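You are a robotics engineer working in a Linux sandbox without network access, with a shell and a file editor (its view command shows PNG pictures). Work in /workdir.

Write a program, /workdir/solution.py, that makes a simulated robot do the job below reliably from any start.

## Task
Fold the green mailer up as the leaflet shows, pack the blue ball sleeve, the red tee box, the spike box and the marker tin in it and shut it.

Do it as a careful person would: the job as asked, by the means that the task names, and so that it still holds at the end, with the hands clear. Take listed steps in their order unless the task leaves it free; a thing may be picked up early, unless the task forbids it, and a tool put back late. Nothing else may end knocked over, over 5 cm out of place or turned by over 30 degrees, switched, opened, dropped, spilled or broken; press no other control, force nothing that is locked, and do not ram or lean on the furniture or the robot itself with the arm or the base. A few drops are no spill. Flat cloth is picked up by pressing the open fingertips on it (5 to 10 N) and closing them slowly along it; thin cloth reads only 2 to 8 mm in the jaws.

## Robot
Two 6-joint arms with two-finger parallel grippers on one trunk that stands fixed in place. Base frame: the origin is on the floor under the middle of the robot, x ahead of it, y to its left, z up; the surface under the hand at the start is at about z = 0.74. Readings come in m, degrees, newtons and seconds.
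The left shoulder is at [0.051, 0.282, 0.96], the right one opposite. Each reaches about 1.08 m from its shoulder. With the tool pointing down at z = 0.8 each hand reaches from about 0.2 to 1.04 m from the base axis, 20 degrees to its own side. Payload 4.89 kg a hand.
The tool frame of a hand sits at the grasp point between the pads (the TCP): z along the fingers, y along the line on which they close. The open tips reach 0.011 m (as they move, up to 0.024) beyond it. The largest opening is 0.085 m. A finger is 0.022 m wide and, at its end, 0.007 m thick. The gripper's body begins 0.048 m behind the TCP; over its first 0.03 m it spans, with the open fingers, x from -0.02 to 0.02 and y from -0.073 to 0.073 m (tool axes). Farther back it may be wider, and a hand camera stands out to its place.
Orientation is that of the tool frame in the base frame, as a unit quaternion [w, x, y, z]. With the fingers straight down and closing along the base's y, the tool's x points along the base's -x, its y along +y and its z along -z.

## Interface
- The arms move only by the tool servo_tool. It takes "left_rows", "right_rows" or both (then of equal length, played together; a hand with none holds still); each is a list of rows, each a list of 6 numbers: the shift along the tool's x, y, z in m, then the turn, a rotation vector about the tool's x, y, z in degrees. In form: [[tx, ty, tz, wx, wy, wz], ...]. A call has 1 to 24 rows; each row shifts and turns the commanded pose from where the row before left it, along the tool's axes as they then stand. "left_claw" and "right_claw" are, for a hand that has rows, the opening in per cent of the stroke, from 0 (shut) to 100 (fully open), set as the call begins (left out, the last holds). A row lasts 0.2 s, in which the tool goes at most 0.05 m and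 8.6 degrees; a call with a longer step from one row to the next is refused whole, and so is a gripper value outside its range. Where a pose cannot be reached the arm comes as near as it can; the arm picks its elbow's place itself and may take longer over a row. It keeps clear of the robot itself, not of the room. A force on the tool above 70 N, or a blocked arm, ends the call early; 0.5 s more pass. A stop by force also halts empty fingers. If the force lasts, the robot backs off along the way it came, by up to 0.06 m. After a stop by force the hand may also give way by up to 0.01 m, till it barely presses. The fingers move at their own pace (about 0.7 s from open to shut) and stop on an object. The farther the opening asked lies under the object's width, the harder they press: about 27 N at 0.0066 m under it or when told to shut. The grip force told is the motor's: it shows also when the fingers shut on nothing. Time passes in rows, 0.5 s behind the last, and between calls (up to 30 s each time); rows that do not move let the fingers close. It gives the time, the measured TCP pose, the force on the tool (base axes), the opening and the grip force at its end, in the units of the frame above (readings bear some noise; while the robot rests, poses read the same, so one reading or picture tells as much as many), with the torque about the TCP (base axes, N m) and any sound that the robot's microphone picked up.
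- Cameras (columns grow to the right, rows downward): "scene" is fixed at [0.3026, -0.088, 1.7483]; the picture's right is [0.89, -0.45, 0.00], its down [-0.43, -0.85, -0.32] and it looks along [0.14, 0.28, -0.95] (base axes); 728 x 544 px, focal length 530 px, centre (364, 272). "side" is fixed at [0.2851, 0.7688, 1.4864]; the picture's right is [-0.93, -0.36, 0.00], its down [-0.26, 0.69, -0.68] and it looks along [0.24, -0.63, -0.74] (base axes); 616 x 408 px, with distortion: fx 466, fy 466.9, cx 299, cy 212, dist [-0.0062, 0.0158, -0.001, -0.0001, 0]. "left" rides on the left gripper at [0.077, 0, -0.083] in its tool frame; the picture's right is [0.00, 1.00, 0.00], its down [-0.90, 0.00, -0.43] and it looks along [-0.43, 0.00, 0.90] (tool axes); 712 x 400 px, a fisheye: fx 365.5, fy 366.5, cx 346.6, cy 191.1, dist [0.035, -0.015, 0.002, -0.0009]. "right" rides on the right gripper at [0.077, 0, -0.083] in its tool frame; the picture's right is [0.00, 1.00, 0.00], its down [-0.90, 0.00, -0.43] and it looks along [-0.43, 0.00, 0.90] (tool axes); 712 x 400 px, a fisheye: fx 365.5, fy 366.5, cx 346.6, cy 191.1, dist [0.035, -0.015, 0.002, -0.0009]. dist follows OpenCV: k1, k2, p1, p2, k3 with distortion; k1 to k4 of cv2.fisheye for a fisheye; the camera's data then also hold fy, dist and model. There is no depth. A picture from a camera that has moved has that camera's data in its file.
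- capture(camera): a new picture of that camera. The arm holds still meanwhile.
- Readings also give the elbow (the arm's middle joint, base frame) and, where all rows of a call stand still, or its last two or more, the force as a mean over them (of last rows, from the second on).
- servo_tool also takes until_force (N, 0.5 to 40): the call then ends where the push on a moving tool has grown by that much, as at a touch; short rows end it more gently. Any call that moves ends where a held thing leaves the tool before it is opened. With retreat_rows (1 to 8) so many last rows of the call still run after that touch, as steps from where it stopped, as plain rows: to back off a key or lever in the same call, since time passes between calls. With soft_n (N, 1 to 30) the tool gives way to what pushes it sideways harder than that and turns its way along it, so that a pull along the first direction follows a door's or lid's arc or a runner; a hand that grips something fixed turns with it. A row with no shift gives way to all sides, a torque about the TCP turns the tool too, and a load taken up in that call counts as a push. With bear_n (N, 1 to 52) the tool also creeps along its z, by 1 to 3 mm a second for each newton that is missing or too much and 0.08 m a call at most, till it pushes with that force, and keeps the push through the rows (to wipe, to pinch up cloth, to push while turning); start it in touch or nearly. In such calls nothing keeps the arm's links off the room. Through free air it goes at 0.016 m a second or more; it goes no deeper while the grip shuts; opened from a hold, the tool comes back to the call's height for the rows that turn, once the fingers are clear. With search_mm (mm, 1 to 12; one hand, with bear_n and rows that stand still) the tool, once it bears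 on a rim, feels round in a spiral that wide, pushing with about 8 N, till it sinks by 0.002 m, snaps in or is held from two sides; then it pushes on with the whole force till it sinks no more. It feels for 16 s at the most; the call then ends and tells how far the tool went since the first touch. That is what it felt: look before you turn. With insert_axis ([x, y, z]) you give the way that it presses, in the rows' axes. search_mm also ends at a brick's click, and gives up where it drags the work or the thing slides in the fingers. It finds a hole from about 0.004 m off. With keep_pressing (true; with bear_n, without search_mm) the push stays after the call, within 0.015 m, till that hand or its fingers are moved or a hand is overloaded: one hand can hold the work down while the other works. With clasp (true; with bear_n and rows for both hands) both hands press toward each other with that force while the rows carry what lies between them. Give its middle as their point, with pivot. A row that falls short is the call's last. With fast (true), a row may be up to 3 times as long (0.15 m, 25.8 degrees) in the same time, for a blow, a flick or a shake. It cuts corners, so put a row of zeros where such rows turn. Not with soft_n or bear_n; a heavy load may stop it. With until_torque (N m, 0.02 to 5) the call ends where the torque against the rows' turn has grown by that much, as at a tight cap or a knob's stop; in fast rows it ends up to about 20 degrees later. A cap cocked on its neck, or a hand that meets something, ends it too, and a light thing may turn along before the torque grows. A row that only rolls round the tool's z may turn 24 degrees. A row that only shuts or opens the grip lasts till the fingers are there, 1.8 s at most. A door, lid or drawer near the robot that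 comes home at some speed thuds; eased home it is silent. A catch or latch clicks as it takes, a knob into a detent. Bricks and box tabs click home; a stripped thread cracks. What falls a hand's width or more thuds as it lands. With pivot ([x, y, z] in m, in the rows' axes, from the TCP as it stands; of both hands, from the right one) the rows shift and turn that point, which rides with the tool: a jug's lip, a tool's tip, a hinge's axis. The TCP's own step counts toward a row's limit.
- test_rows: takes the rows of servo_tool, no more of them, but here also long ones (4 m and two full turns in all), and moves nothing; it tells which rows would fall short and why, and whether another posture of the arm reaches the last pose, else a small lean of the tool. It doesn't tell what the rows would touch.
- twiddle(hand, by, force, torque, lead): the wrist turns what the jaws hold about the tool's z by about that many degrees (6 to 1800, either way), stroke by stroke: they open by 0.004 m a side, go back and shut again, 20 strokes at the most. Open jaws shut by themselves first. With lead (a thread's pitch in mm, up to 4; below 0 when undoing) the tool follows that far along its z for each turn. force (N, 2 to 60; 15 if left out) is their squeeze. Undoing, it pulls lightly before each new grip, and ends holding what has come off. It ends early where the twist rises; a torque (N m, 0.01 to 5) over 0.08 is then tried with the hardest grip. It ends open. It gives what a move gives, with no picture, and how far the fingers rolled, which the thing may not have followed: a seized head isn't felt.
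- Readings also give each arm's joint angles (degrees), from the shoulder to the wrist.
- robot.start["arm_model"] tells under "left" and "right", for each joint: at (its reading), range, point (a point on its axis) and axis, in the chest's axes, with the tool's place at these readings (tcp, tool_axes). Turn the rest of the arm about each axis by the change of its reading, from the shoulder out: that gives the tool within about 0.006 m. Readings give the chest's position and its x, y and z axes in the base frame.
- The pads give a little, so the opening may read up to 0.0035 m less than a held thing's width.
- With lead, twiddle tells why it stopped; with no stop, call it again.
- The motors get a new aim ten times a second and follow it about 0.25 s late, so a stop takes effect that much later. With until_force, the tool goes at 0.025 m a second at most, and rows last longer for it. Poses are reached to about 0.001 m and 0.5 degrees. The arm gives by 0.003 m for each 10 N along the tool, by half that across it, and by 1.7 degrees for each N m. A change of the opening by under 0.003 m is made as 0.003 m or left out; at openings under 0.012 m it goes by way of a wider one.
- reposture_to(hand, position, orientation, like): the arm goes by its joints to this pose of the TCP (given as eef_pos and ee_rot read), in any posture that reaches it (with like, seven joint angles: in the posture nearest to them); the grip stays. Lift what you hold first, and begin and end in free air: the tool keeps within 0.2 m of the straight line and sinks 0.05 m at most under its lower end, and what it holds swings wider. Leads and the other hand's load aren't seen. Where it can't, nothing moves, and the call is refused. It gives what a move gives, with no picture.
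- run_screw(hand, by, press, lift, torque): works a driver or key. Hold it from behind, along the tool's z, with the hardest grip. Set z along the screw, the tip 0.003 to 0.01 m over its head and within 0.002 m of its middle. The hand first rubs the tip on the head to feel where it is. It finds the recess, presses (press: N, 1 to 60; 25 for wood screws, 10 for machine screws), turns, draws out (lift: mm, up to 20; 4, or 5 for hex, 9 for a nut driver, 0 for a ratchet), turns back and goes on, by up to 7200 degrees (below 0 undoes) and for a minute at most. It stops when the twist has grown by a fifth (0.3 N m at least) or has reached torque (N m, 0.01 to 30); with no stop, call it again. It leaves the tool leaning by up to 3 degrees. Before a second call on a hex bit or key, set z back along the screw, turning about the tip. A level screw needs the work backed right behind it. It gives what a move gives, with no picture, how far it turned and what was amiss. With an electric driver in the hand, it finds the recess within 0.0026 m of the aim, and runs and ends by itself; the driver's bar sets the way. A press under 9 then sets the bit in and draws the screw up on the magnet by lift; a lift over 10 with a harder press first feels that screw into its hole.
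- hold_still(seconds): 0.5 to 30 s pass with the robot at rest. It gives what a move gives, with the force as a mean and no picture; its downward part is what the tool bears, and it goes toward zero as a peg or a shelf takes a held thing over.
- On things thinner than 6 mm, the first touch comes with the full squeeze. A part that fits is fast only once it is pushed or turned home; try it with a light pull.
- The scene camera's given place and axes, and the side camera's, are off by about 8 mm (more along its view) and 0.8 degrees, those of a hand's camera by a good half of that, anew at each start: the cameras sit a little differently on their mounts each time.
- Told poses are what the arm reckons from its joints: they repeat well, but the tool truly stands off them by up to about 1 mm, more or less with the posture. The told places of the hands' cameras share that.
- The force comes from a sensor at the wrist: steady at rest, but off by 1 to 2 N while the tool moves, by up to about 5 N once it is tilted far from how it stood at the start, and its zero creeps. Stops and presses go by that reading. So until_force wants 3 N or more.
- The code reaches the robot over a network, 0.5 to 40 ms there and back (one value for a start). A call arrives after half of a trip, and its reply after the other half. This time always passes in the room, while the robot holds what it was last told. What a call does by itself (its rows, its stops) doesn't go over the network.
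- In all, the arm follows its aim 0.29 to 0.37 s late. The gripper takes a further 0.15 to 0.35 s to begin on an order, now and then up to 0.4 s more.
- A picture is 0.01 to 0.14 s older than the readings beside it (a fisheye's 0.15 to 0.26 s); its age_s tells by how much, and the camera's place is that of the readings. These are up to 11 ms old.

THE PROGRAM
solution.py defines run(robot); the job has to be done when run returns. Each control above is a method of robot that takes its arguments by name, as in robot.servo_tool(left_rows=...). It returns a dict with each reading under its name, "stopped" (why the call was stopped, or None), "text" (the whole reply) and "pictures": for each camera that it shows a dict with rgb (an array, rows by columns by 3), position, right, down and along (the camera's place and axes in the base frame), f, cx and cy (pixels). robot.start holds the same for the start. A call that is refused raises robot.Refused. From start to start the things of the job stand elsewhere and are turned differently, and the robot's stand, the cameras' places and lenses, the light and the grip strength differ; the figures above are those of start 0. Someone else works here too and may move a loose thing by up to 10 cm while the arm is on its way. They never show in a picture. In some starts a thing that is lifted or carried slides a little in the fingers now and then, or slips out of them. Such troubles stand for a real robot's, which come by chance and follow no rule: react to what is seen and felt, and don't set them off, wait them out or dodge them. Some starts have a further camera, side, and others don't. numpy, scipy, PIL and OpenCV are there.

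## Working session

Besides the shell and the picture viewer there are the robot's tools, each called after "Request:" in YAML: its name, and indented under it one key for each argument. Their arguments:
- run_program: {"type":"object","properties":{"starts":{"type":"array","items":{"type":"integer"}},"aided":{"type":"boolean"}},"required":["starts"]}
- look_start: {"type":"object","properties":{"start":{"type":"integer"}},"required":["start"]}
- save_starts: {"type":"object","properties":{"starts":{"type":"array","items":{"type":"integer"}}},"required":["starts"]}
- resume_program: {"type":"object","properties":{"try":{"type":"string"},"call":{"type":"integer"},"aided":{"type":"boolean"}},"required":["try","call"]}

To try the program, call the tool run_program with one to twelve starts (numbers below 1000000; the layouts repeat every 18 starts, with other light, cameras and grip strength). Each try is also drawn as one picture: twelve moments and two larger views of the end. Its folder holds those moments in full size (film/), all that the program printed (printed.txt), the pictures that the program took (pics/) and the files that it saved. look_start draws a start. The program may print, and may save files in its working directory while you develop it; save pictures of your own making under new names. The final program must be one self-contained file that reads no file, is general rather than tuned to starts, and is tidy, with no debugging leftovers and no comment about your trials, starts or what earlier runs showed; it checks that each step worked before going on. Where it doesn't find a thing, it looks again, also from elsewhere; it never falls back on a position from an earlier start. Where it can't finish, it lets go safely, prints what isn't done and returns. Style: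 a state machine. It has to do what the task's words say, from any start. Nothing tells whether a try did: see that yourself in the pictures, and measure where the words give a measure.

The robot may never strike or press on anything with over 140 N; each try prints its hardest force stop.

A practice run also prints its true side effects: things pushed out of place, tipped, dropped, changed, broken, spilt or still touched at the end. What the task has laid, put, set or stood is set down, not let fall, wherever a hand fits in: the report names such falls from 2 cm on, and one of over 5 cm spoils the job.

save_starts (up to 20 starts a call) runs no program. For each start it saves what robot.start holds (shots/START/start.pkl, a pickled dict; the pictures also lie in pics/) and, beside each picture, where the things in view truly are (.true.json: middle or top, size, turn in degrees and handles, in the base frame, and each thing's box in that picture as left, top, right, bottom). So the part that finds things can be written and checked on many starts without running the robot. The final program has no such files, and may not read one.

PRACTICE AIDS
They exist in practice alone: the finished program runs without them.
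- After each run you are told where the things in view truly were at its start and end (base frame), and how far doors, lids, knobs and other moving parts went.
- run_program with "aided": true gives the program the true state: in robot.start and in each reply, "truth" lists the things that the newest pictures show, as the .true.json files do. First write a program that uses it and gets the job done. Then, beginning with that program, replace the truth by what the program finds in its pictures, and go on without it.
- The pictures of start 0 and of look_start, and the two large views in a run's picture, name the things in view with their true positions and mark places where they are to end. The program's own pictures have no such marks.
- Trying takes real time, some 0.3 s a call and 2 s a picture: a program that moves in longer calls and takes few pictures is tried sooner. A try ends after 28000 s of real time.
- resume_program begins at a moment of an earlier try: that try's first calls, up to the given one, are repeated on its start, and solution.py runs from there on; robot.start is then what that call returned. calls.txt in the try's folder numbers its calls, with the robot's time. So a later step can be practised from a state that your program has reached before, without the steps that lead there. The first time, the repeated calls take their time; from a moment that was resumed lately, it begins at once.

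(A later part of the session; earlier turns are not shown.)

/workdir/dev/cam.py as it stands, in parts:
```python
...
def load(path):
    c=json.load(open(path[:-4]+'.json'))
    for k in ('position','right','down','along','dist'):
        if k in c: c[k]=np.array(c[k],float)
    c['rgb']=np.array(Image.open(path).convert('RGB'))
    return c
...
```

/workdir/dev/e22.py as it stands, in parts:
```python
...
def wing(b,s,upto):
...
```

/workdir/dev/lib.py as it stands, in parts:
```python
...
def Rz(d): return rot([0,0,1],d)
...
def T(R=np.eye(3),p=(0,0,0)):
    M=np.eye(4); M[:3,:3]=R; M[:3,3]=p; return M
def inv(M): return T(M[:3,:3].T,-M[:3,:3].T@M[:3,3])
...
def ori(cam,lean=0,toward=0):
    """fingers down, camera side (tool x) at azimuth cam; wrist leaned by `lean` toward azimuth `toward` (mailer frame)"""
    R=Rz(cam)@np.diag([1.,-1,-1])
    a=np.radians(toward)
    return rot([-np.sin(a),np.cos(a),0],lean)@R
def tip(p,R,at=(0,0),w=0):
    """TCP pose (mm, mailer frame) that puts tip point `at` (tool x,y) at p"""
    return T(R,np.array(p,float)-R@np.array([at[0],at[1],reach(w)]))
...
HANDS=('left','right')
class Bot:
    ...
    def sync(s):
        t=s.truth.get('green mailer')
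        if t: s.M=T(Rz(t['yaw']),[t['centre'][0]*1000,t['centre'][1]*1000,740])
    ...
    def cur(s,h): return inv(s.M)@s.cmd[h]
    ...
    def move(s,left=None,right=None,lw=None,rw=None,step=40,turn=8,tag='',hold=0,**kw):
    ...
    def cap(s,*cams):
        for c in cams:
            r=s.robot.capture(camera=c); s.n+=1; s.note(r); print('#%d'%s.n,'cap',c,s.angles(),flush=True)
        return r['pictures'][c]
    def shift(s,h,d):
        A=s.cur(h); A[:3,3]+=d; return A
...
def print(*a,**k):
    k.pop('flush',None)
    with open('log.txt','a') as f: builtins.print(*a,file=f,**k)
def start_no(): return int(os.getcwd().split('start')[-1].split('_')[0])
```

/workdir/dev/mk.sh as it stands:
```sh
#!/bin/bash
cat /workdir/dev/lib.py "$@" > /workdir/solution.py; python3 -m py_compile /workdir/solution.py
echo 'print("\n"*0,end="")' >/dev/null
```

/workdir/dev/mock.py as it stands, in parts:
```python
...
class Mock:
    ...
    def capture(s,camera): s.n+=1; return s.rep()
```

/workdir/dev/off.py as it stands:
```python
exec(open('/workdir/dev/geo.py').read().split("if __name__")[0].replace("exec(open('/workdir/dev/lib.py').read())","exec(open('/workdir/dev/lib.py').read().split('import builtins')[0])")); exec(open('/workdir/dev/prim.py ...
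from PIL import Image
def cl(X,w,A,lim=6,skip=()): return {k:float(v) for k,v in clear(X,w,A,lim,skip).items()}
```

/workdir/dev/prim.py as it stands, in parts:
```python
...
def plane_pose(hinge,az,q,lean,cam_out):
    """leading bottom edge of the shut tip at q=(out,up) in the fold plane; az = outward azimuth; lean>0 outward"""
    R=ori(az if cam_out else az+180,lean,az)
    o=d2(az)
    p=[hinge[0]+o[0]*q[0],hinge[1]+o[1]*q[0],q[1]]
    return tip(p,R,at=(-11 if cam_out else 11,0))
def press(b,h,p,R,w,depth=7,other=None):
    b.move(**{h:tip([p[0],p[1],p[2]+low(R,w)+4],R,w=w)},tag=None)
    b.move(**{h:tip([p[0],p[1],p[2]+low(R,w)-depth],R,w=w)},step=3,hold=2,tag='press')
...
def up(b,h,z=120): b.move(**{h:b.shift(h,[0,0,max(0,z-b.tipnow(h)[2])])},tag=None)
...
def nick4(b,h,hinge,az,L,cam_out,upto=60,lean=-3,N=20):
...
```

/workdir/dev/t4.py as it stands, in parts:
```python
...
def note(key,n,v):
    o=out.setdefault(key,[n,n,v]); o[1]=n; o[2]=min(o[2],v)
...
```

```bash
cd /workdir/dev; python - <<'E'
import pickle,numpy as np
np.set_printoptions(precision=4,suppress=True,linewidth=200)
for i in (4,9):
    s=pickle.load(open('/workdir/shots/%d/start.pkl'%i,'rb'))
    print([k for k in s])
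    for h in ('left','right'):
        m=s['arm_model'][h]
        for k,v in m.items(): print(h,k,np.array(v).tolist() if k!='x' else '')
    print(s['chest position'],s['chest axes'])
    break
print({k:v for k,v in s['pictures']['left'].items() if k!='rgb'}); print({k:v for k,v in s['pictures']['scene'].items() if k!='rgb'})
for i in range(18):
    s=pickle.load(open('/workdir/shots/%d/start.pkl'%i,'rb')); print(i,s['chest position'],{c:(p['rgb'].shape[:2],round(p['f']),p.get('model')) for c,p in s['pictures'].items()}, s['left_joint angles'][-1],s['right_joint angles'][-1])
E
cat > feas.py <<'E'
import sys
exec(open('mock.py').read()); exec(open('e22.py').read())
need=lambda *a:None
import io,contextlib
m=Mock(4); b=Bot(m); m.bot=b; b.sync=lambda:None
TAGS={}
_mv=b.move
def mv(*a,**k):
    TAGS[m.n+1]=k.get('tag'); return _mv(*a,**k)
b.move=mv
for n,f in [('walls',walls),('ears',ears),('sides',sides),('lidback',lidback),('pack',pack),('wR',lambda b:wing(b,1,160)),('wL',lambda b:wing(b,-1,160)),('shut',shut)]:
    m.stage=n
    with contextlib.redirect_stdout(io.StringIO()): f(b)
def margins(h,X):
    s=1 if h=='left' else -1
    z=X[:,:3,2]; W=X[:,:3,3]-242.1*z; d=W[:,:2]-[60,420*s]; r=np.hypot(*d.T)
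    az=np.arctan2(d[:,1],d[:,0])+s*np.arcsin(np.clip(134/r,0,1))
    e=np.c_[np.cos(az),np.sin(az),0*az]; n=np.c_[-e[:,1],e[:,0],0*az]
    a=np.cross(z,n); a/=np.linalg.norm(a,axis=1)[:,None]
    P=W-100*a; D=np.hypot(((P-[60,420*s,0])*e).sum(1),P[:,2]-960)
    roll=np.degrees(np.arctan2((X[:,:3,1]*a).sum(1),-(X[:,:3,0]*a).sum(1)))
    return r,D,roll
REC={}
for n,X,w,M,st in m.rec:
    if n<2: continue
    for h in HANDS: REC.setdefault((st,h),[]).append((n,inv(M)@X[h]))
def worst(st,x,y,yaw):
    M=T(Rz(yaw),[x,y,740]); o=[]
    for h in HANDS:
        n=np.array([k for k,X in REC[st,h]]); X=M@np.array([X for k,X in REC[st,h]])
        r,D,roll=margins(h,X)
        for nm,v in (('near',r-250),('far',810-D),('roll',(172-abs(roll))*3)): o.append((v.min(),h[0]+nm,TAGS.get(n[v.argmin()]),n[v.argmin()]))
    return min(o,key=lambda t:t[0])
if __name__=='__main__':
  for st in ('walls','ears','sides','wR','wL','shut'):
    for yaw in (-75,-90,-105,-120,-135):
        print(st,yaw)
        for y in (300,240,180,120):
            print('   y%d'%y,*['%4.0f %-5s %-3d|'%(w[0],w[1],w[3]) for w in (worst(st,x,y,yaw) for x in (360,420,480,540,600,660,720))])
E
python feas.py | head -78
```

```text
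['stopped', 'text', 't', 'left_eef_pos', 'left_ee_rot', 'left_contact_force', 'left_ft_torque', 'left_gripper_width', 'left_finger_force', 'left_joint angles', 'left_elbow', 'right_eef_pos', 'right_ee_rot', 'right_contact_force', 'right_ft_torque', 'right_gripper_width', 'right_finger_force', 'right_joint angles', 'right_elbow', 'chest position', 'chest axes', 'pictures', 'arm_model']
left at [10.23, 2.57, 0.0, 103.79, 106.34, 90.0, 10.22]
left range [[-170.0, 170.0], [-95.0, 112.0], [0.0, 0.0], [2.0, 164.0], [-66.0, 273.0], [-170.0, 170.0], [-175.0, 175.0]]
left point [[0.06, 0.42, 0.0], [0.0355, 0.2842, 0.0], [0.0355, 0.2842, 0.0], [0.0775, 0.4097, 0.4246], [0.4477, 0.3429, 0.3142], [0.4251, 0.2179, 0.3142], [0.5235, 0.2002, 0.2141]]
left axis [[0.0, 0.0, -1.0], [0.1776, 0.9841, 0.0], [0.0, 0.0, 0.0], [0.1776, 0.9841, 0.0], [-0.1776, -0.9841, 0.0], [0.9841, -0.1776, -0.0004], [0.0004, 0.0, 1.0]]
left slides [False, False, False, False, False, False, False]
left tcp [0.5235, 0.2002, 0.0721]
left tool_axes [[-1.0, 0.0001, 0.0004], [0.0001, 1.0, 0.0], [-0.0004, 0.0, -1.0]]
right at [7.65, 0.88, 0.0, 108.48, 109.37, 90.0, 7.69]
right range [[-170.0, 170.0], [-95.0, 112.0], [0.0, 0.0], [2.0, 164.0], [-66.0, 273.0], [-170.0, 170.0], [-175.0, 175.0]]
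right point [[0.06, -0.42, 0.0], [0.0416, -0.2832, 0.0], [0.0416, -0.2832, 0.0], [0.0655, -0.4122, 0.4249], [0.4321, -0.3629, 0.295], [0.4151, -0.2371, 0.295], [0.5143, -0.2237, 0.195]]
right axis [[0.0, 0.0, 1.0], [-0.1332, 0.9911, 0.0], [0.0, 0.0, 0.0], [-0.1332, 0.9911, 0.0], [0.1332, -0.9911, 0.0], [-0.9911, -0.1332, -0.0003], [0.0003, 0.0001, -1.0]]
right slides [False, False, False, False, False, False, False]
right tcp [0.5143, -0.2237, 0.053]
right tool_axes [[-1.0, 0.0006, -0.0003], [0.0006, 1.0, 0.0001], [0.0003, 0.0001, -1.0]]
[-0.0, -0.0001, 0.9602] [[1.0, 0.0, 0.0], [0.0, 1.0, 0.0], [0.0, 0.0, 1.0]]
{'position': array([0.4465, 0.1994, 1.1152]), 'right': array([0.    , 1.    , 0.0003]), 'down': array([ 0.9027, -0.0002,  0.4302]), 'along': array([ 0.4302,  0.0002, -0.9027]), 'f': 365.5, 'cx': 346.6, 'cy': 191.1, 'fy': 366.5, 'dist': array([ 0.035 , -0.015 ,  0.002 , -0.0009]), 'model': 'fisheye', 'age_s': 0.156}
{'position': array([0.3508, 0.109 , 1.7969]), 'right': array([-0.4539, -0.891 ,  0.    ]), 'down': array([-0.8806,  0.4486, -0.1526]), 'along': array([ 0.136 , -0.0693, -0.9883]), 'f': 568.9, 'cx': 364.0, 'cy': 272.0, 'age_s': 0.104}
0 [0.0001, 0.0001, 0.96] {'scene': ((544, 728), 530, None), 'right': ((400, 712), 366, 'fisheye'), 'left': ((400, 712), 366, 'fisheye'), 'side': ((408, 616), 466, 'radial')} 3.7 15.1
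1 [-0.0, 0.0, 0.9598] {'scene': ((544, 728), 440, None), 'right': ((400, 712), 366, 'fisheye'), 'left': ((400, 712), 366, 'fisheye'), 'side': ((408, 616), 522, 'radial')} -3.1 -2.9
2 [0.0001, 0.0001, 0.9599] {'scene': ((544, 728), 626, None), 'right': ((400, 712), 366, 'fisheye'), 'left': ((400, 712), 366, 'fisheye'), 'side': ((408, 616), 455, 'radial')} -4.2 -5.6
3 [-0.0001, 0.0001, 0.9599] {'scene': ((544, 728), 526, None), 'right': ((400, 712), 366, 'fisheye'), 'left': ((400, 712), 366, 'fisheye'), 'side': ((408, 616), 483, 'radial')} -8.0 12.8
4 [-0.0, -0.0001, 0.9602] {'scene': ((544, 728), 569, None), 'right': ((400, 712), 366, 'fisheye'), 'left': ((400, 712), 366, 'fisheye'), 'side': ((408, 616), 448, 'radial')} 10.2 7.7
5 [-0.0, -0.0, 0.96] {'scene': ((544, 728), 743, None), 'right': ((400, 712), 366, 'fisheye'), 'left': ((400, 712), 366, 'fisheye'), 'side': ((408, 616), 398, 'radial')} 12.6 -12.0
6 [-0.0001, 0.0, 0.96] {'scene': ((544, 728), 590, None), 'right': ((400, 712), 366, 'fisheye'), 'left': ((400, 712), 366, 'fisheye'), 'side': ((408, 616), 509, 'radial')} -12.7 8.3
7 [-0.0001, -0.0001, 0.96] {'scene': ((544, 728), 498, None), 'right': ((400, 712), 366, 'fisheye'), 'left': ((400, 712), 366, 'fisheye'), 'side': ((408, 616), 554, 'radial')} 10.6 -0.2
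8 [-0.0001, 0.0001, 0.96] {'scene': ((544, 728), 476, None), 'right': ((400, 712), 366, 'fisheye'), 'left': ((400, 712), 366, 'fisheye'), 'side': ((408, 616), 554, 'radial')} -7.8 9.0
9 [0.0001, 0.0003, 0.9599] {'scene': ((544, 728), 574, None), 'right': ((400, 712), 366, 'fisheye'), 'left': ((400, 712), 366, 'fisheye'), 'side': ((408, 616), 455, 'radial')} 14.2 5.9
10 [-0.0001, -0.0, 0.9601] {'scene': ((544, 728), 569, None), 'right': ((400, 712), 366, 'fisheye'), 'left': ((400, 712), 366, 'fisheye'), 'side': ((408, 616), 438, 'radial')} -3.7 -1.7
11 [-0.0001, -0.0001, 0.9599] {'scene': ((544, 728), 554, None), 'right': ((400, 712), 366, 'fisheye'), 'left': ((400, 712), 366, 'fisheye'), 'side': ((408, 616), 434, 'radial')} 2.5 7.4
12 [0.0002, 0.0002, 0.96] {'scene': ((544, 728), 559, None), 'right': ((400, 712), 366, 'fisheye'), 'left': ((400, 712), 366, 'fisheye'), 'side': ((408, 616), 554, 'radial')} 21.7 -7.4
13 [0.0, -0.0002, 0.96] {'scene': ((544, 728), 422, None), 'right': ((400, 712), 366, 'fisheye'), 'left': ((400, 712), 366, 'fisheye'), 'side': ((408, 616), 554, 'radial')} 7.7 13.4
14 [-0.0001, -0.0, 0.96] {'scene': ((544, 728), 500, None), 'right': ((400, 712), 366, 'fisheye'), 'left': ((400, 712), 366, 'fisheye'), 'side': ((408, 616), 554, 'radial')} -5.5 5.0
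15 [-0.0001, -0.0001, 0.9601] {'scene': ((544, 728), 747, None), 'right': ((400, 712), 366, 'fisheye'), 'left': ((400, 712), 366, 'fisheye'), 'side': ((408, 616), 554, 'radial')} 12.3 1.1
16 [-0.0, 0.0, 0.96] {'scene': ((544, 728), 612, None), 'right': ((400, 712), 366, 'fisheye'), 'left': ((400, 712), 366, 'fisheye'), 'side': ((408, 616), 439, 'radial')} 14.6 -6.0
17 [-0.0001, 0.0, 0.96] {'scene': ((544, 728), 562, None), 'right': ((400, 712), 366, 'fisheye'), 'left': ((400, 712), 366, 'fisheye'), 'side': ((408, 616), 449, 'radial')} -25.0 20.9
walls -75
   y300  -46 lnear 69 |   -2 lnear 69 |   47 lnear 69 |   39 rfar  33 |   -3 rfar  33 |  -46 rfar  33 |  -92 rfar  33 |
   y240    3 lnear 69 |   39 lnear 69 |   82 lnear 69 |   83 rfar  33 |   39 rfar  33 |   -6 rfar  33 |  -54 rfar  33 |
   y180   49 lnear 77 |   86 lnear 69 |  124 lnear 69 |  125 lfar  33 |   66 lfar  33 |    8 lfar  33 |  -51 lfar  33 |
   y120   61 lnear 77 |  119 lnear 77 |  168 lfar  33 |  111 lfar  33 |   54 lfar  33 |   -3 lfar  33 |  -61 lfar  33 |
walls -90
   y300  -79 lnear 69 |  -30 lnear 69 |   24 lnear 69 |   72 rfar  33 |   30 rfar  33 |  -13 rfar  33 |  -60 lfar  33 |
   y240  -36 lnear 69 |    5 lnear 69 |   53 lnear 69 |  104 lnear 69 |   49 lfar  33 |  -10 lfar  33 |  -68 lfar  33 |
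   y180   14 lnear 69 |   49 lnear 69 |   90 lnear 69 |   93 lfar  33 |   36 lfar  33 |  -22 lfar  33 |  -80 lfar  33 |
   y120   68 lnear 69 |   97 lnear 69 |  130 lfar  33 |   75 lfar  33 |   19 lfar  33 |  -38 lfar  33 |  -95 lfar  33 |
walls -105
   y300  -96 lnear 69 |  -40 lnear 69 |   17 lnear 69 |   76 lnear 69 |   50 lfar  33 |   -8 lfar  33 |  -66 lfar  33 |
   y240  -62 lnear 69 |  -14 lnear 69 |   38 lnear 69 |   93 lfar  33 |   36 lfar  33 |  -21 lfar  33 |  -79 lfar  33 |
   y180  -17 lnear 69 |   23 lnear 69 |   69 lnear 69 |   73 lfar  33 |   18 lfar  33 |  -38 lfar  33 |  -95 lfar  33 |
   y120   33 lnear 69 |   67 lnear 69 |  103 lfar  33 |   50 lfar  33 |   -4 lfar  33 |  -59 lfar  33 | -114 lfar  33 |
walls -120
   y300  -90 lnear 69 |  -30 lnear 69 |   29 lnear 69 |   61 rfar  32 |   34 rfar  32 |   -1 lfar  33 |  -59 lfar  33 |
   y240  -70 lnear 69 |  -15 lnear 69 |   41 lnear 69 |   91 lfar  33 |   36 lfar  33 |  -20 lfar  33 |  -76 lfar  33 |
   y180  -34 lnear 69 |   13 lnear 69 |   64 lnear 69 |   66 lfar  33 |   13 lfar  33 |  -41 lfar  33 |  -96 lfar  33 |
   y120   10 lnear 69 |   51 lnear 69 |   89 lfar  33 |   38 lfar  33 |  -13 lfar  33 |  -66 lfar  33 | -120 lfar  33 |
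walls -135
   y300  -63 lnear 69 |   -3 lnear 69 |   32 lroll 69 |   31 rfar  32 |    4 rfar  32 |  -27 rfar  32 |  -60 rfar  32 |
   y240  -55 lnear 69 |    3 lnear 69 |   62 lnear 69 |   66 lroll 32 |   49 lfar  33 |   -4 lfar  33 |  -59 lfar  33 |
   y180  -31 lnear 69 |   22 lnear 69 |   77 lnear 69 |   72 lfar  33 |   21 lfar  33 |  -31 lfar  33 |  -83 lfar  33 |
   y120    5 lnear 69 |   52 lnear 69 |   87 lfar  33 |   40 lfar  33 |   -9 lfar  33 |  -60 lfar  33 | -111 lfar  33 |
ears -75
   y300  -88 lnear 83 |  -36 rfar  101|  -69 rfar  101| -104 rfar  101| -142 rfar  101| -181 rfar  101| -223 rfar  101|
   y240  -99 lnear 83 |  -39 lnear 83 |  -25 rfar  101|  -62 rfar  101| -101 rfar  101| -142 rfar  101| -185 rfar  101|
   y180  -89 lnear 83 |  -32 lnear 83 |   17 rfar  101|  -21 rfar  101|  -62 rfar  101| -104 rfar  101| -149 rfar  101|
   y120  -59 lnear 83 |   -9 lnear 83 |   45 lnear 83 |   17 rfar  101|  -25 rfar  101|  -69 rfar  101| -115 rfar  101|
ears -90
   y300  -42 lnear 83 |   -8 rfar  101|  -41 rfar  101|  -78 rfar  101| -116 rfar  101| -156 rfar  101| -199 rfar  101|
   y240  -46 lnear 83 |   14 lnear 83 |    2 rfar  101|  -36 rfar  101|  -76 rfar  101| -118 rfar  101| -162 rfar  101|
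   y180  -45 lnear 83 |   14 lnear 83 |   42 rfar  101|    3 rfar  101|  -39 rfar  101|  -82 rfar  101| -128 rfar  101|
   y120  -30 lnear 83 |   26 lnear 83 |   81 rfar  101|   40 rfar  101|   -4 rfar  101|  -49 rfar  101|  -95 rfar  101|
ears -105
   y300    8 lnear 83 |   24 rfar  101|  -10 rfar  101|  -47 rfar  101|  -86 rfar  101| -127 rfar  101| -169 rfar  101|
   y240   -1 lnear 83 |   59 lnear 83 |   32 rfar  101|   -6 rfar  101|  -47 rfar  101|  -89 rfar  101| -134 rfar  101|
   y180    5 lnear 83 |   64 lnear 83 |   72 rfar  101|   32 rfar  101|  -10 rfar  101|  -55 rfar  101| -100 rfar  101|
   y120   21 lnear 83 |   78 lnear 83 |  109 rfar  101|   67 rfar  101|   23 rfar  101|  -22 rfar  101|  -70 rfar  101|
ears -120
   y300   55 lnear 82 |   50 rfar  101|   24 rfar  101|  -13 rfar  101|  -52 rfar  101|  -93 rfar  101| -136 rfar  101|
   y240   49 lnear 83 |   86 lroll 80 |   65 rfar  101|   27 rfar  101|  -14 rfar  101|  -57 rfar  101| -102 rfar  101|
   y180   53 lnear 83 |  102 lroll 80 |  104 rfar  101|   64 rfar  101|   21 rfar  101|  -23 rfar  101|  -69 rfar  101|
   y120   59 rnear 91 |  109 rnear 91 |  120 lroll 79 |   98 rfar  101|   54 rfar  101|    2 lfar  79 |  -57 lfar  79 |
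ears -135
   y300   43 rfar  101|   26 rfar  101|    6 rfar  101|  -18 rfar  101|  -45 rfar  101|  -75 rfar  101| -110 lfar  79 |
   y240   63 lroll 80 |   65 lroll 80 |   56 rfar  101|   31 rfar  101|    3 rfar  101|  -50 lfar  79 | -109 lfar  79 |
   y180   61 rnear 91 |   80 lroll 80 |   80 lroll 80 |   65 lfar  79 |    6 lfar  79 |  -53 lfar  79 | -112 lfar  79 |
   y120   11 rnear 91 |   51 rnear 91 |   94 lroll 80 |   57 lfar  79 |   -1 lfar  79 |  -60 lfar  79 | -119 lfar  79 |
sides -75
   y300  -82 lnear 106|  -23 lnear 106|   36 lnear 106|   58 rfar  137|   23 rfar  137|  -14 rfar  137|  -53 rfar  137|
   y240  -88 lnear 106|  -28 lnear 106|   31 lnear 106|   91 lnear 106|   71 rfar  137|   32 rfar  137|  -10 rfar  137|
   y180  -74 lnear 106|  -18 lnear 106|   40 lnear 106|   98 lnear 106|  117 rfar  137|   75 rfar  137|   32 rfar  137|
   y120  -43 lnear 106|    7 lnear 106|   60 lnear 106|  115 lnear 106|  154 rfar  105|  110 rfar  105|   63 rfar  105|
sides -90
   y300  -55 lnear 106|    4 lnear 106|   64 lnear 106|   56 rfar  137|   21 rfar  137|  -15 rfar  137|  -55 rfar  137|
   y240  -43 lnear 106|   16 lnear 106|   75 lnear 106|  105 rfar  137|   69 rfar  137|   30 rfar  137|  -11 rfar  137|
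   y180  -36 lnear 106|   23 lnear 106|   82 lnear 106|  142 lnear 106|  115 rfar  137|   74 rfar  137|   31 rfar  137|
   y120  -17 lnear 106|   38 lnear 106|   95 lnear 106|  153 lnear 106|  159 rfar  137|  116 rfar  137|   70 rfar  137|
sides -105
   y300  -34 lnear 106|   26 lnear 106|   84 rfar  137|   53 rfar  137|   19 rfar  137|  -18 rfar  137|  -57 rfar  137|
   y240  -22 lnear 106|   35 lnear 106|   93 lnear 106|  103 rfar  137|   67 rfar  137|   28 rfar  137|  -13 rfar  137|
   y180    3 lnear 106|   57 lnear 106|  111 lnear 106|  135 lroll 185|  113 rfar  137|   72 rfar  137|   29 rfar  137|
   y120   20 rnear 141|   67 rnear 141|  119 rnear 141|  154 lroll 185|  157 rfar  137|  114 rfar  137|   69 rfar  137|
sides -120
   y300   -5 lnear 106|   53 lroll 106|   66 lroll 185|   50 rfar  137|   16 rfar  137|  -20 rfar  137|  -59 rfar  137|
   y240    2 lnear 106|   60 lnear 106|   82 lroll 185|   88 lroll 185|   64 rfar  137|   25 rfar  137|  -16 rfar  137|
   y180   22 lnear 106|   75 rnear 141|   99 lroll 185|  104 lroll 185|  108 lroll 185|   69 rfar  137|   26 rfar  137|
   y120   -7 rnear 141|   26 rnear 141|   67 rnear 141|  113 rnear 141|  123 lroll 185|   96 lfar  189|   37 lfar  189|
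sides -135
   y300   12 lroll 106|   26 lroll 106|   36 lroll 106|   44 lroll 106|   14 rfar  137|  -23 rfar  137|  -62 rfar  137|
   y240   33 lnear 106|   48 lroll 106|   56 lroll 106|   61 lroll 185|   61 rfar  137|   12 lfar  189|  -47 lfar  189|
   y180   49 lnear 106|   69 lroll 185|   72 lroll 185|   75 lroll 185|   77 lroll 185|   17 lfar  189|  -42 lfar  189|
   y120   27 rnear 141|   41 rnear 141|   65 rnear 141|   90 lroll 185|   78 lfar  189|   18 lfar  189|  -41 lfar  189|
wR -75
   y300  -38 lnear 259|   20 lnear 259|   -2 rfar  261|  -50 rfar  261|  -99 rfar  261| -149 rfar  261| -200 rfar  261|
   y240  -54 lnear 259|    4 lnear 259|   33 rfar  261|  -17 rfar  261|  -67 rfar  261| -120 rfar  261| -173 rfar  261|
```

```bash
cd /workdir/dev; ls feas.py e22_ok.py; python feas.py | tail -75 | grep -v y120
```

```text
e22_ok.py
feas.py
wR -75
   y300  -38 lnear 259|   20 lnear 259|   -2 rfar  261|  -50 rfar  261|  -99 rfar  261| -149 rfar  261| -200 rfar  261|
   y240  -54 lnear 259|    4 lnear 259|   33 rfar  261|  -17 rfar  261|  -67 rfar  261| -120 rfar  261| -173 rfar  261|
   y180  -63 lnear 259|   -3 lnear 259|   57 lnear 259|   10 rfar  261|  -43 rfar  261|  -96 rfar  261| -151 rfar  261|
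wR -90
   y300    4 lnear 259|   64 lnear 259|   83 rfar  261|   35 rfar  261|  -16 rfar  261|  -67 rfar  261| -119 rfar  261|
   y240    3 lnear 259|   63 lnear 259|  116 rfar  261|   66 rfar  261|   14 rfar  261|  -39 rfar  261|  -92 rfar  261|
   y180    4 lnear 259|   64 lnear 259|  123 lnear 259|   94 rfar  261|   40 rfar  261|  -14 rfar  261|  -69 rfar  261|
wR -105
   y300   32 lroll 259|   56 lroll 259|   74 lroll 259|   89 lroll 259|   72 rfar  261|   21 rfar  261|  -32 rfar  261|
   y240   43 lnear 259|   83 lroll 259|   99 lroll 259|  111 lroll 259|  101 rfar  261|   48 rfar  261|   -6 rfar  261|
   y180   55 lnear 259|  113 lnear 259|  126 lroll 259|  135 lroll 259|  126 rfar  261|   71 rfar  261|   16 rfar  261|
wR -120
   y300   11 lroll 259|   27 lroll 259|   41 lroll 259|   51 lroll 259|   60 lroll 259|   67 lroll 259|   55 rfar  261|
   y240   37 lroll 259|   52 lroll 259|   63 lroll 259|   72 lroll 259|   79 lroll 259|   85 lroll 259|   82 rfar  261|
   y180   68 lroll 259|   79 lroll 259|   87 lroll 259|   94 lroll 259|   99 lroll 259|  103 lroll 259|   90 lfar  266|
wR -135
   y300  -11 lroll 259|   -0 lroll 259|    9 lroll 259|   16 lroll 259|   23 lroll 259|   28 lroll 259|   32 lroll 259|
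   y240   13 lroll 259|   22 lroll 259|   29 lroll 259|   35 lroll 259|   40 lroll 259|   44 lroll 259|   47 lfar  266|
   y180   39 lroll 259|   45 lroll 259|   50 lroll 259|   54 lroll 259|   58 lroll 259|   60 lroll 259|   44 lfar  266|
wL -75
   y300  -48 lnear 270|    9 lnear 270|   68 lnear 270|  110 rfar  267|   71 rfar  267|   30 rfar  267|  -14 rfar  267|
   y240  -59 lnear 270|    1 lnear 270|   61 lnear 270|  121 lnear 270|  107 rfar  267|   64 rfar  267|   18 rfar  267|
   y180  -51 lnear 270|    7 lnear 270|   66 lnear 270|  125 lnear 270|  139 rfar  267|   94 rfar  267|   48 rfar  267|
wL -90
   y300    8 lnear 270|   65 lnear 270|  123 lnear 270|  127 rfar  268|   79 lfar  269|   22 lfar  269|  -34 lfar  269|
   y240   -6 lnear 270|   54 lnear 270|  113 lnear 270|  146 lfar  269|   89 lfar  269|   33 lfar  269|  -25 lfar  269|
   y180   -5 lnear 270|   54 lnear 270|  114 lnear 270|  153 lfar  269|   96 lfar  269|   39 lfar  269|  -19 lfar  269|
wL -105
   y300   63 lnear 270|  102 lroll 272|  115 lroll 272|   83 lfar  269|   26 lfar  269|  -32 lfar  269|  -90 lfar  269|
   y240   50 lnear 270|  110 lnear 270|  136 lroll 272|   88 lfar  269|   31 lfar  269|  -27 lfar  269|  -85 lfar  269|
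   y180   49 lnear 270|  109 lnear 270|  146 lfar  269|   89 lfar  269|   32 lfar  269|  -26 lfar  269|  -84 lfar  269|
wL -120
   y300   63 lroll 272|   75 lroll 272|   84 lroll 272|   44 lfar  269|  -14 lfar  269|  -72 lfar  269| -130 lfar  269|
   y240   87 lroll 272|   97 lroll 272|  101 lfar  269|   43 lfar  269|  -15 lfar  269|  -73 lfar  269| -131 lfar  269|
   y180  105 lnear 270|  119 lroll 272|   95 lfar  269|   38 lfar  269|  -20 lfar  269|  -77 lfar  269| -136 lfar  269|
wL -135
   y300   39 lroll 272|   48 lroll 272|   55 lroll 272|   20 lfar  269|  -38 lfar  269|  -96 lfar  269| -155 lfar  269|
   y240   62 lroll 272|   68 lroll 272|   69 lfar  269|   12 lfar  269|  -46 lfar  269| -103 lfar  269| -161 lfar  269|
   y180   86 lroll 272|   89 lroll 272|   56 lfar  269|    0 lfar  269|  -57 lfar  269| -114 lfar  269| -171 lfar  269|
shut -75
   y300  -18 lnear 281|   29 lnear 281|   81 lnear 281|  119 rfar  275|   80 rfar  275|   37 rfar  275|   -7 rfar  275|
   y240    6 lnear 275|   66 lnear 275|  113 lnear 281|  155 rfar  275|  114 rfar  275|   70 rfar  275|   24 rfar  275|
   y180   10 lnear 275|   69 lnear 275|  129 lnear 275|  188 lnear 275|  145 rfar  275|   94 lfar  275|   41 lfar  275|
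shut -90
   y300  -43 lnear 281|    8 lnear 281|   63 lnear 281|  119 lnear 281|  119 rfar  275|   79 rfar  275|   37 rfar  275|
   y240   -3 lnear 281|   41 lnear 281|   90 lnear 281|  142 lnear 281|  149 lfar  275|   97 lfar  275|   43 lfar  275|
   y180   43 lnear 281|   82 lnear 281|  125 lnear 281|  173 lnear 281|  133 lfar  275|   81 lfar  275|   29 lfar  275|
shut -105
   y300  -57 lnear 281|   -1 lnear 281|   56 lnear 281|  114 lnear 281|  143 lroll 275|  106 lfar  275|   52 lfar  275|
   y240  -23 lnear 281|   25 lnear 281|   78 lnear 281|  132 lnear 281|  144 lfar  275|   92 lfar  275|   39 lfar  275|
   y180   19 lnear 281|   61 lnear 281|  108 lnear 281|  159 lnear 281|  126 lfar  275|   75 lfar  275|   23 lfar  275|
shut -120
   y300  -56 lnear 281|    2 lnear 281|   61 lnear 281|  103 lroll 275|  108 lroll 275|  104 lfar  275|   51 lfar  275|
   y240  -31 lnear 281|   22 lnear 281|   77 lnear 281|  120 lroll 275|  123 lroll 275|   95 lfar  275|   43 lfar  275|
   y180    5 lnear 281|   52 lnear 281|  102 lnear 281|  138 lroll 275|  125 lfar  275|   75 lfar  275|   24 lfar  275|
shut -135
   y300  -41 lnear 281|   19 lnear 281|   59 lroll 281|   69 lroll 281|   73 lroll 275|   77 lroll 275|   30 lfar  275|
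   y240  -25 lnear 281|   31 lnear 281|   84 lroll 275|   86 lroll 275|   89 lroll 275|   78 lfar  275|   24 lfar  275|
   y180    4 lnear 281|   55 lnear 281|  102 lroll 275|  103 lroll 275|  104 lroll 275|   67 lfar  275|   14 lfar  275|
```

```bash
cd /workdir/dev; cat > e23.py <<'E'
def snap(b,tag,cams):
    for c in cams:
        r=b.robot.capture(camera=c); b.note(r)
        pickle.dump(dict(tag=tag,cam=c,pic=r['pictures'][c],truth=dict(b.truth),r={k:v for k,v in b.r.items() if k not in('pictures',)}),open('%s_%s.pkl'%(tag,c),'wb'))
def run(robot):
    b=Bot(robot)
    c=b.M@[0,70,0,1]; W=inv(b.M)@T(p=[c[0],c[1],740])
    V=[(tip([-30,110,300],ori(180,15,180)),tip([-40,-260,300],ori(200,15,200))),
       (tip([40,200,220],ori(90,10,90)),tip([40,-130,220],ori(-90,10,-90))),
       (tip([-30,330,260],ori(140,15,140)),tip([-20,-40,200],ori(180,15,180))),
       (tip([-40,0,170],ori(170,15,170)),tip([0,-340,260],ori(-120,15,-120)))]
    for i,(l,r) in enumerate(V):
        b.move(left=W@l,right=W@r,lw=85,rw=85,step=49,tag='view'); snap(b,'v%d'%i,['left','right','scene'])
    b.sync()
    R=ori(-135) if start_no()%18 not in (9,15) else ori(-90)
    w=85 if start_no()<18 else 60
    b.move(left=tip([0,70,40],R,w=w),lw=w,step=49,tag=None); press(b,'left',[0,70,3],R,w,4)
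    X=b.cur('left')
    for d,a,st in (((-30,0),0,15),((-30,0),12,15),((-50,0),25,15),((-50,10),10,30)):
        D=T(p=(d[0],d[1]+70,0))@T(Rz(a))@T(p=(0,-70,0))
        b.move(left=D@X,step=st,turn=4,tag='drag'); print('   want',D[:2,3],a)
    b.move(left=b.shift('left',[0,0,-4]),tag='harder'); X[2,3]-=4
    D=T(p=(-50,80,0))@T(Rz(25))@T(p=(0,-70,0)); b.move(left=D@X,turn=4,tag='drag'); print('   want',D[:2,3],25)
    up(b,'left',60); b.cap('scene'); b.sync()
    RH=ori(150,25,150); w=30
    H=(28,-56.5)
    b.move(right=plane_pose(H,-90,[74,60],-3,True),left=tip([20,30,60],RH,w=w),lw=w,rw=0,step=49,tag='go')
    press(b,'left',[20,30,3],RH,w,11)
    nick4(b,'right',H,-90,65,True,N=20)
    snap(b,'nick',['left','right','scene'])
E
./mk.sh model.py prim.py side.py e23.py
```

```text
(no output)
```

Request:
run_program:
  starts: [8,9,15,28]
  aided: true

```text
start 8: the program ran to its end; ended at 60 s after 58 calls; force stops 1, the hardest at 70 N; side effects: prize box is still touched; picture: runs/046_start8/film.png
truly, at the start (base frame, m): green mailer middle [0.457, 0.269, 0.741], turned -91.0 degrees; blue ball sleeve middle [0.569, -0.134, 0.772], turned -97.0 degrees; green mailer inside top [0.461, 0.269, 0.743], turned -91.0 degrees; red tee box middle [0.491, -0.124, 0.76], turned -97.0 degrees; spike box middle [0.421, -0.07, 0.762], turned -97.0 degrees; marker tin middle [0.409, -0.16, 0.759], turned -97.0 degrees; green mailer left back ear middle [0.547, 0.39, 0.741], turned to 0.0 degrees (shut 90.0, open 0.0); green mailer back wall middle [0.547, 0.268, 0.741], turned to -0.0 degrees (shut 90.0, open 0.0); green mailer left outer wall middle [0.459, 0.404, 0.741], turned to -0.0 degrees (shut 90.0, open 0.0); green mailer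 left wall top middle [0.46, 0.44, 0.741], turned to 0.0 degrees (shut 90.0, open 0.0); green mailer left lid wing middle [0.637, 0.38, 0.741], turned to 0.0 degrees (shut 90.0, open 0.0); green mailer lid middle [0.635, 0.266, 0.741], turned to -0.0 degrees (shut 90.0, open 0.0); green mailer left inner wall middle [0.46, 0.477, 0.741], turned to 0.0 degrees (shut 90.0, open 0.0); green mailer left front ear middle [0.37, 0.393, 0.741], turned to -0.0 degrees (shut 90.0, open 0.0); green mailer front wall middle [0.367, 0.271, 0.741], turned to 0.0 degrees (shut 90.0, open 0.0); prize goods board middle [0.491, -0.124, 0.744], turned -97.0 degrees
truly, at the end (base frame, m): green mailer middle [0.482, 0.293, 0.741], turned -87.0 degrees; blue ball sleeve middle [0.569, -0.134, 0.772], turned -97.0 degrees; green mailer inside top [0.486, 0.294, 0.743], turned -87.0 degrees; red tee box middle [0.491, -0.124, 0.76], turned -97.0 degrees; spike box middle [0.421, -0.07, 0.762], turned -97.0 degrees; marker tin middle [0.409, -0.16, 0.759], turned -97.0 degrees; green mailer back wall middle [0.572, 0.298, 0.741], turned to 0.0 degrees (shut 90.0, open 0.0); green mailer front wall middle [0.393, 0.288, 0.742], turned to 1.2 degrees (shut 90.0, open 0.0); green mailer right outer wall middle [0.49, 0.159, 0.741], turned to 0.0 degrees (shut 90.0, open 0.0); green mailer right back ear middle [0.578, 0.176, 0.742], turned to 0.1 degrees (shut 90.0, open 0.0); green mailer right front ear middle [0.401, 0.166, 0.742], turned to 0.0 degrees (shut 90.0, open 0.0); green mailer left outer wall middle [0.475, 0.428, 0.742], turned to 0.0 degrees (shut 90.0, open 0.0); green mailer left back ear middle [0.564, 0.421, 0.742], turned to 0.1 degrees (shut 90.0, open 0.0); green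 mailer lid middle [0.66, 0.303, 0.741], turned to -0.0 degrees (shut 90.0, open 0.0); green mailer right wall top middle [0.492, 0.122, 0.742], turned to -0.0 degrees (shut 90.0, open 0.0); green mailer left front ear middle [0.387, 0.411, 0.742], turned to 0.3 degrees (shut 90.0, open 0.0)
truly, parts that move: green mailer left back ear turns from 90 (shut) to 0 (open) degrees: 0 at the start, 0 to 0.1 on the way, 0.1 at the end; green mailer back wall turns from 90 (shut) to 0 (open) degrees: -0 at the start, -0 to -0 on the way, 0 at the end; green mailer left outer wall turns from 90 (shut) to 0 (open) degrees: -0 at the start, -0 to 0.4 on the way, 0 at the end; green mailer left wall top turns from 90 (shut) to 0 (open) degrees: 0 at the start, 0 to 0 on the way, -0 at the end; green mailer left lid wing turns from 90 (shut) to 0 (open) degrees: 0 at the start, 0 to 0.1 on the way, 0.1 at the end; green mailer lid turns from 90 (shut) to 0 (open) degrees: -0 at the start, -0.1 to -0 on the way, -0 at the end; green mailer left inner wall turns from 90 (shut) to 0 (open) degrees: 0 at the start, 0 to 0 on the way, 0 at the end; green mailer left front ear turns from 90 (shut) to 0 (open) degrees: -0 at the start, -0 to 0.3 on the way, 0.3 at the end

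start 9: the program ran to its end; ended at 54 s after 58 calls; force stops 0; side effects: none; picture: runs/046_start9/film.png
truly, at the start (base frame, m): green mailer middle [0.772, 0.101, 0.741], turned -166.0 degrees; blue ball sleeve middle [0.442, -0.01, 0.772], turned 36.0 degrees; green mailer inside top [0.773, 0.097, 0.743], turned -166.0 degrees; red tee box middle [0.488, -0.073, 0.76], turned 36.0 degrees; spike box middle [0.498, -0.161, 0.762], turned 36.0 degrees; marker tin middle [0.571, -0.107, 0.759], turned 36.0 degrees; green mailer right front ear middle [0.631, 0.156, 0.741], turned to -0.0 degrees (shut 90.0, open 0.0); green mailer right inner wall middle [0.571, 0.049, 0.741], turned to 0.0 degrees (shut 90.0, open 0.0); green mailer right wall top middle [0.606, 0.058, 0.741], turned to 0.0 degrees (shut 90.0, open 0.0); green mailer right outer wall middle [0.641, 0.067, 0.741], turned to -0.0 degrees (shut 90.0, open 0.0); green mailer front wall middle [0.749, 0.188, 0.741], turned to 0.0 degrees (shut 90.0, open 0.0); green mailer right back ear middle [0.675, -0.016, 0.741], turned to 0.0 degrees (shut 90.0, open 0.0); prize goods board middle [0.488, -0.073, 0.744], turned 36.0 degrees; green mailer back wall middle [0.794, 0.013, 0.741], turned to -0.0 degrees (shut 90.0, open 0.0); green mailer right lid wing middle [0.706, -0.101, 0.741], turned to 0.0 degrees (shut 90.0, open 0.0); green mailer left front ear middle [0.868, 0.217, 0.741], turned to -0.0 degrees (shut 90.0, open 0.0)
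truly, at the end (base frame, m): green mailer middle [0.795, 0.101, 0.742], turned -163.0 degrees; blue ball sleeve middle [0.442, -0.01, 0.772], turned 36.0 degrees; green mailer inside top [0.796, 0.098, 0.743], turned -163.0 degrees; red tee box middle [0.488, -0.073, 0.76], turned 36.0 degrees; spike box middle [0.498, -0.161, 0.762], turned 36.0 degrees; marker tin middle [0.571, -0.107, 0.759], turned 36.0 degrees; green mailer back wall middle [0.821, 0.015, 0.741], turned to 0.0 degrees (shut 90.0, open 0.0); green mailer right back ear middle [0.704, -0.02, 0.742], turned to 0.2 degrees (shut 90.0, open 0.0); green mailer lid middle [0.848, -0.069, 0.742], turned to 0.0 degrees (shut 90.0, open 0.0); green mailer left back ear middle [0.938, 0.053, 0.742], turned to 0.2 degrees (shut 90.0, open 0.0); green mailer front wall middle [0.768, 0.187, 0.742], turned to 0.0 degrees (shut 90.0, open 0.0); green mailer right outer wall middle [0.666, 0.061, 0.742], turned to 0.0 degrees (shut 90.0, open 0.0); green mailer left outer wall middle [0.923, 0.142, 0.742], turned to 0.0 degrees (shut 90.0, open 0.0); green mailer right lid wing middle [0.739, -0.103, 0.742], turned to 0.2 degrees (shut 90.0, open 0.0); green mailer right wall top middle [0.631, 0.05, 0.742], turned to 0.0 degrees (shut 90.0, open 0.0); green mailer left lid wing middle [0.957, -0.035, 0.742], turned to 0.1 degrees (shut 90.0, open 0.0)
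truly, parts that move: green mailer right front ear turns from 90 (shut) to 0 (open) degrees: -0 at the start, -0 to -0 on the way, -0 at the end; green mailer right inner wall turns from 90 (shut) to 0 (open) degrees: 0 at the start, 0 to 0 on the way, 0 at the end; green mailer right wall top turns from 90 (shut) to 0 (open) degrees: 0 at the start, 0 to 0 on the way, 0 at the end; green mailer right outer wall turns from 90 (shut) to 0 (open) degrees: -0 at the start, -0 to 0.1 on the way, 0 at the end; green mailer front wall turns from 90 (shut) to 0 (open) degrees: 0 at the start, 0 to 0 on the way, 0 at the end; green mailer right back ear turns from 90 (shut) to 0 (open) degrees: 0 at the start, 0 to 0.2 on the way, 0.2 at the end; green mailer back wall turns from 90 (shut) to 0 (open) degrees: -0 at the start, -0 to -0 on the way, 0 at the end; green mailer right lid wing turns from 90 (shut) to 0 (open) degrees: 0 at the start, 0 to 0.2 on the way, 0.2 at the end

start 15: the program ran to its end; ended at 63 s after 58 calls; force stops 1, the hardest at 70 N; side effects: prize box is still touched; picture: runs/046_start15/film.png
truly, at the start (base frame, m): green mailer middle [0.433, 0.178, 0.741], turned -137.0 degrees; blue ball sleeve middle [0.485, -0.169, 0.772], turned -98.0 degrees; green mailer inside top [0.435, 0.175, 0.743], turned -137.0 degrees; red tee box middle [0.408, -0.158, 0.76], turned -98.0 degrees; spike box middle [0.338, -0.102, 0.762], turned -98.0 degrees; marker tin middle [0.325, -0.192, 0.759], turned -98.0 degrees; prize goods board middle [0.408, -0.158, 0.744], turned -98.0 degrees; green mailer left back ear middle [0.583, 0.197, 0.741], turned to 0.0 degrees (shut 90.0, open 0.0); green mailer back wall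 middle [0.494, 0.112, 0.741], turned to -0.0 degrees (shut 90.0, open 0.0); green mailer left outer wall middle [0.531, 0.27, 0.741], turned to -0.0 degrees (shut 90.0, open 0.0); green mailer left wall top middle [0.558, 0.295, 0.741], turned to 0.0 degrees (shut 90.0, open 0.0); green mailer left lid wing middle [0.638, 0.126, 0.741], turned to 0.0 degrees (shut 90.0, open 0.0); green mailer lid middle [0.555, 0.048, 0.741], turned to -0.0 degrees (shut 90.0, open 0.0); green mailer left inner wall middle [0.584, 0.32, 0.741], turned to 0.0 degrees (shut 90.0, open 0.0); green mailer left front ear middle [0.461, 0.326, 0.741], turned to -0.0 degrees (shut 90.0, open 0.0); green mailer front wall middle [0.371, 0.243, 0.741], turned to 0.0 degrees (shut 90.0, open 0.0)
truly, at the end (base frame, m): green mailer middle [0.473, 0.176, 0.741], turned -131.0 degrees; blue ball sleeve middle [0.485, -0.169, 0.772], turned -98.0 degrees; green mailer inside top [0.476, 0.173, 0.743], turned -131.0 degrees; red tee box middle [0.408, -0.158, 0.76], turned -98.0 degrees; spike box middle [0.338, -0.102, 0.762], turned -98.0 degrees; marker tin middle [0.325, -0.192, 0.759], turned -98.0 degrees; green mailer back wall middle [0.541, 0.117, 0.741], turned to -0.0 degrees (shut 90.0, open 0.0); green mailer front wall middle [0.405, 0.235, 0.742], turned to 1.2 degrees (shut 90.0, open 0.0); green mailer right outer wall middle [0.384, 0.075, 0.741], turned to 0.0 degrees (shut 90.0, open 0.0); green mailer right back ear middle [0.459, 0.025, 0.742], turned to 0.4 degrees (shut 90.0, open 0.0); green mailer right front ear middle [0.325, 0.142, 0.742], turned to 0.0 degrees (shut 90.0, open 0.0); green mailer left outer wall middle [0.561, 0.277, 0.741], turned to 0.0 degrees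 (shut 90.0, open 0.0); green mailer left back ear middle [0.62, 0.21, 0.742], turned to 0.4 degrees (shut 90.0, open 0.0); green mailer right wall top middle [0.36, 0.047, 0.741], turned to -0.0 degrees (shut 90.0, open 0.0); green mailer lid middle [0.607, 0.058, 0.741], turned to 0.0 degrees (shut 90.0, open 0.0); green mailer left front ear middle [0.487, 0.326, 0.742], turned to 0.0 degrees (shut 90.0, open 0.0)
truly, parts that move: green mailer left back ear turns from 90 (shut) to 0 (open) degrees: 0 at the start, 0 to 0.4 on the way, 0.4 at the end; green mailer back wall turns from 90 (shut) to 0 (open) degrees: -0 at the start, -0 to -0 on the way, -0 at the end; green mailer left outer wall turns from 90 (shut) to 0 (open) degrees: -0 at the start, -0 to 0.4 on the way, 0 at the end; green mailer left wall top turns from 90 (shut) to 0 (open) degrees: 0 at the start, 0 to 0 on the way, -0 at the end; green mailer left lid wing turns from 90 (shut) to 0 (open) degrees: 0 at the start, 0 to 0.2 on the way, 0.2 at the end; green mailer lid turns from 90 (shut) to 0 (open) degrees: -0 at the start, -0 to -0 on the way, 0 at the end; green mailer left inner wall turns from 90 (shut) to 0 (open) degrees: 0 at the start, 0 to 0 on the way, 0 at the end; green mailer left front ear turns from 90 (shut) to 0 (open) degrees: -0 at the start, -0 to -0 on the way, 0 at the end

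start 28: the program ran to its end; ended at 59 s after 58 calls; force stops 0; side effects: prize box is still touched; picture: runs/046_start28/film.png
truly, at the start (base frame, m): green mailer middle [0.714, 0.184, 0.741], turned -117.0 degrees; blue ball sleeve middle [0.801, -0.135, 0.772], turned -75.0 degrees; green mailer inside top [0.717, 0.182, 0.743], turned -117.0 degrees; red tee box middle [0.726, -0.155, 0.76], turned -75.0 degrees; spike box middle [0.64, -0.131, 0.762], turned -75.0 degrees; marker tin middle [0.663, -0.219, 0.759], turned -75.0 degrees; green mailer right front ear middle [0.579, 0.115, 0.741], turned to -0.0 degrees (shut 90.0, open 0.0); green mailer front wall middle [0.634, 0.225, 0.741], turned to 0.0 degrees (shut 90.0, open 0.0); green mailer right outer wall middle [0.653, 0.064, 0.741], turned to -0.0 degrees (shut 90.0, open 0.0); green mailer right wall top middle [0.636, 0.031, 0.741], turned to 0.0 degrees (shut 90.0, open 0.0); prize goods board middle [0.726, -0.155, 0.744], turned -75.0 degrees; green mailer left front ear middle [0.69, 0.334, 0.741], turned to -0.0 degrees (shut 90.0, open 0.0); green mailer right inner wall middle [0.62, -0.001, 0.741], turned to 0.0 degrees (shut 90.0, open 0.0); green mailer right back ear middle [0.737, 0.035, 0.741], turned to 0.0 degrees (shut 90.0, open 0.0); green mailer left outer wall middle [0.774, 0.304, 0.741], turned to -0.0 degrees (shut 90.0, open 0.0); green mailer back wall middle [0.794, 0.143, 0.741], turned to -0.0 degrees (shut 90.0, open 0.0)
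truly, at the end (base frame, m): green mailer middle [0.737, 0.198, 0.741], turned -116.0 degrees; blue ball sleeve middle [0.801, -0.135, 0.772], turned -75.0 degrees; green mailer inside top [0.74, 0.196, 0.743], turned -116.0 degrees; red tee box middle [0.726, -0.155, 0.76], turned -75.0 degrees; spike box middle [0.64, -0.131, 0.762], turned -75.0 degrees; marker tin middle [0.663, -0.219, 0.759], turned -75.0 degrees; green mailer back wall middle [0.818, 0.159, 0.742], turned to 0.0 degrees (shut 90.0, open 0.0); green mailer front wall middle [0.66, 0.234, 0.758], turned to 29.5 degrees (shut 90.0, open 0.0); green mailer right outer wall middle [0.679, 0.076, 0.742], turned to 0.2 degrees (shut 90.0, open 0.0); green mailer right back ear middle [0.764, 0.049, 0.742], turned to 0.3 degrees (shut 90.0, open 0.0); green mailer right front ear middle [0.608, 0.124, 0.757], turned to 0.0 degrees (shut 90.0, open 0.0); green mailer left back ear middle [0.87, 0.27, 0.742], turned to 0.4 degrees (shut 90.0, open 0.0); green mailer left outer wall middle [0.795, 0.319, 0.742], turned to 0.5 degrees (shut 90.0, open 0.0); green mailer lid middle [0.898, 0.12, 0.742], turned to -0.0 degrees (shut 90.0, open 0.0); green mailer right wall top middle [0.663, 0.043, 0.742], turned to -0.0 degrees (shut 90.0, open 0.0); green mailer left front ear middle [0.714, 0.345, 0.757], turned to 0.0 degrees (shut 90.0, open 0.0)
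truly, parts that move: green mailer right front ear turns from 90 (shut) to 0 (open) degrees: -0 at the start, -0 to -0 on the way, 0 at the end; green mailer front wall turns from 90 (shut) to 0 (open) degrees: 0 at the start, 0 to 64.9 on the way, 29.5 at the end; green mailer right outer wall turns from 90 (shut) to 0 (open) degrees: -0 at the start, -0 to 0.2 on the way, 0.2 at the end; green mailer right wall top turns from 90 (shut) to 0 (open) degrees: 0 at the start, 0 to 0 on the way, -0 at the end; green mailer left front ear turns from 90 (shut) to 0 (open) degrees: -0 at the start, -0 to -0 on the way, 0 at the end; green mailer right inner wall turns from 90 (shut) to 0 (open) degrees: 0 at the start, 0 to 0 on the way, 0 at the end; green mailer right back ear turns from 90 (shut) to 0 (open) degrees: 0 at the start, 0 to 0.3 on the way, 0.3 at the end; green mailer left outer wall turns from 90 (shut) to 0 (open) degrees: -0 at the start, -0 to 0.5 on the way, 0.5 at the end
```

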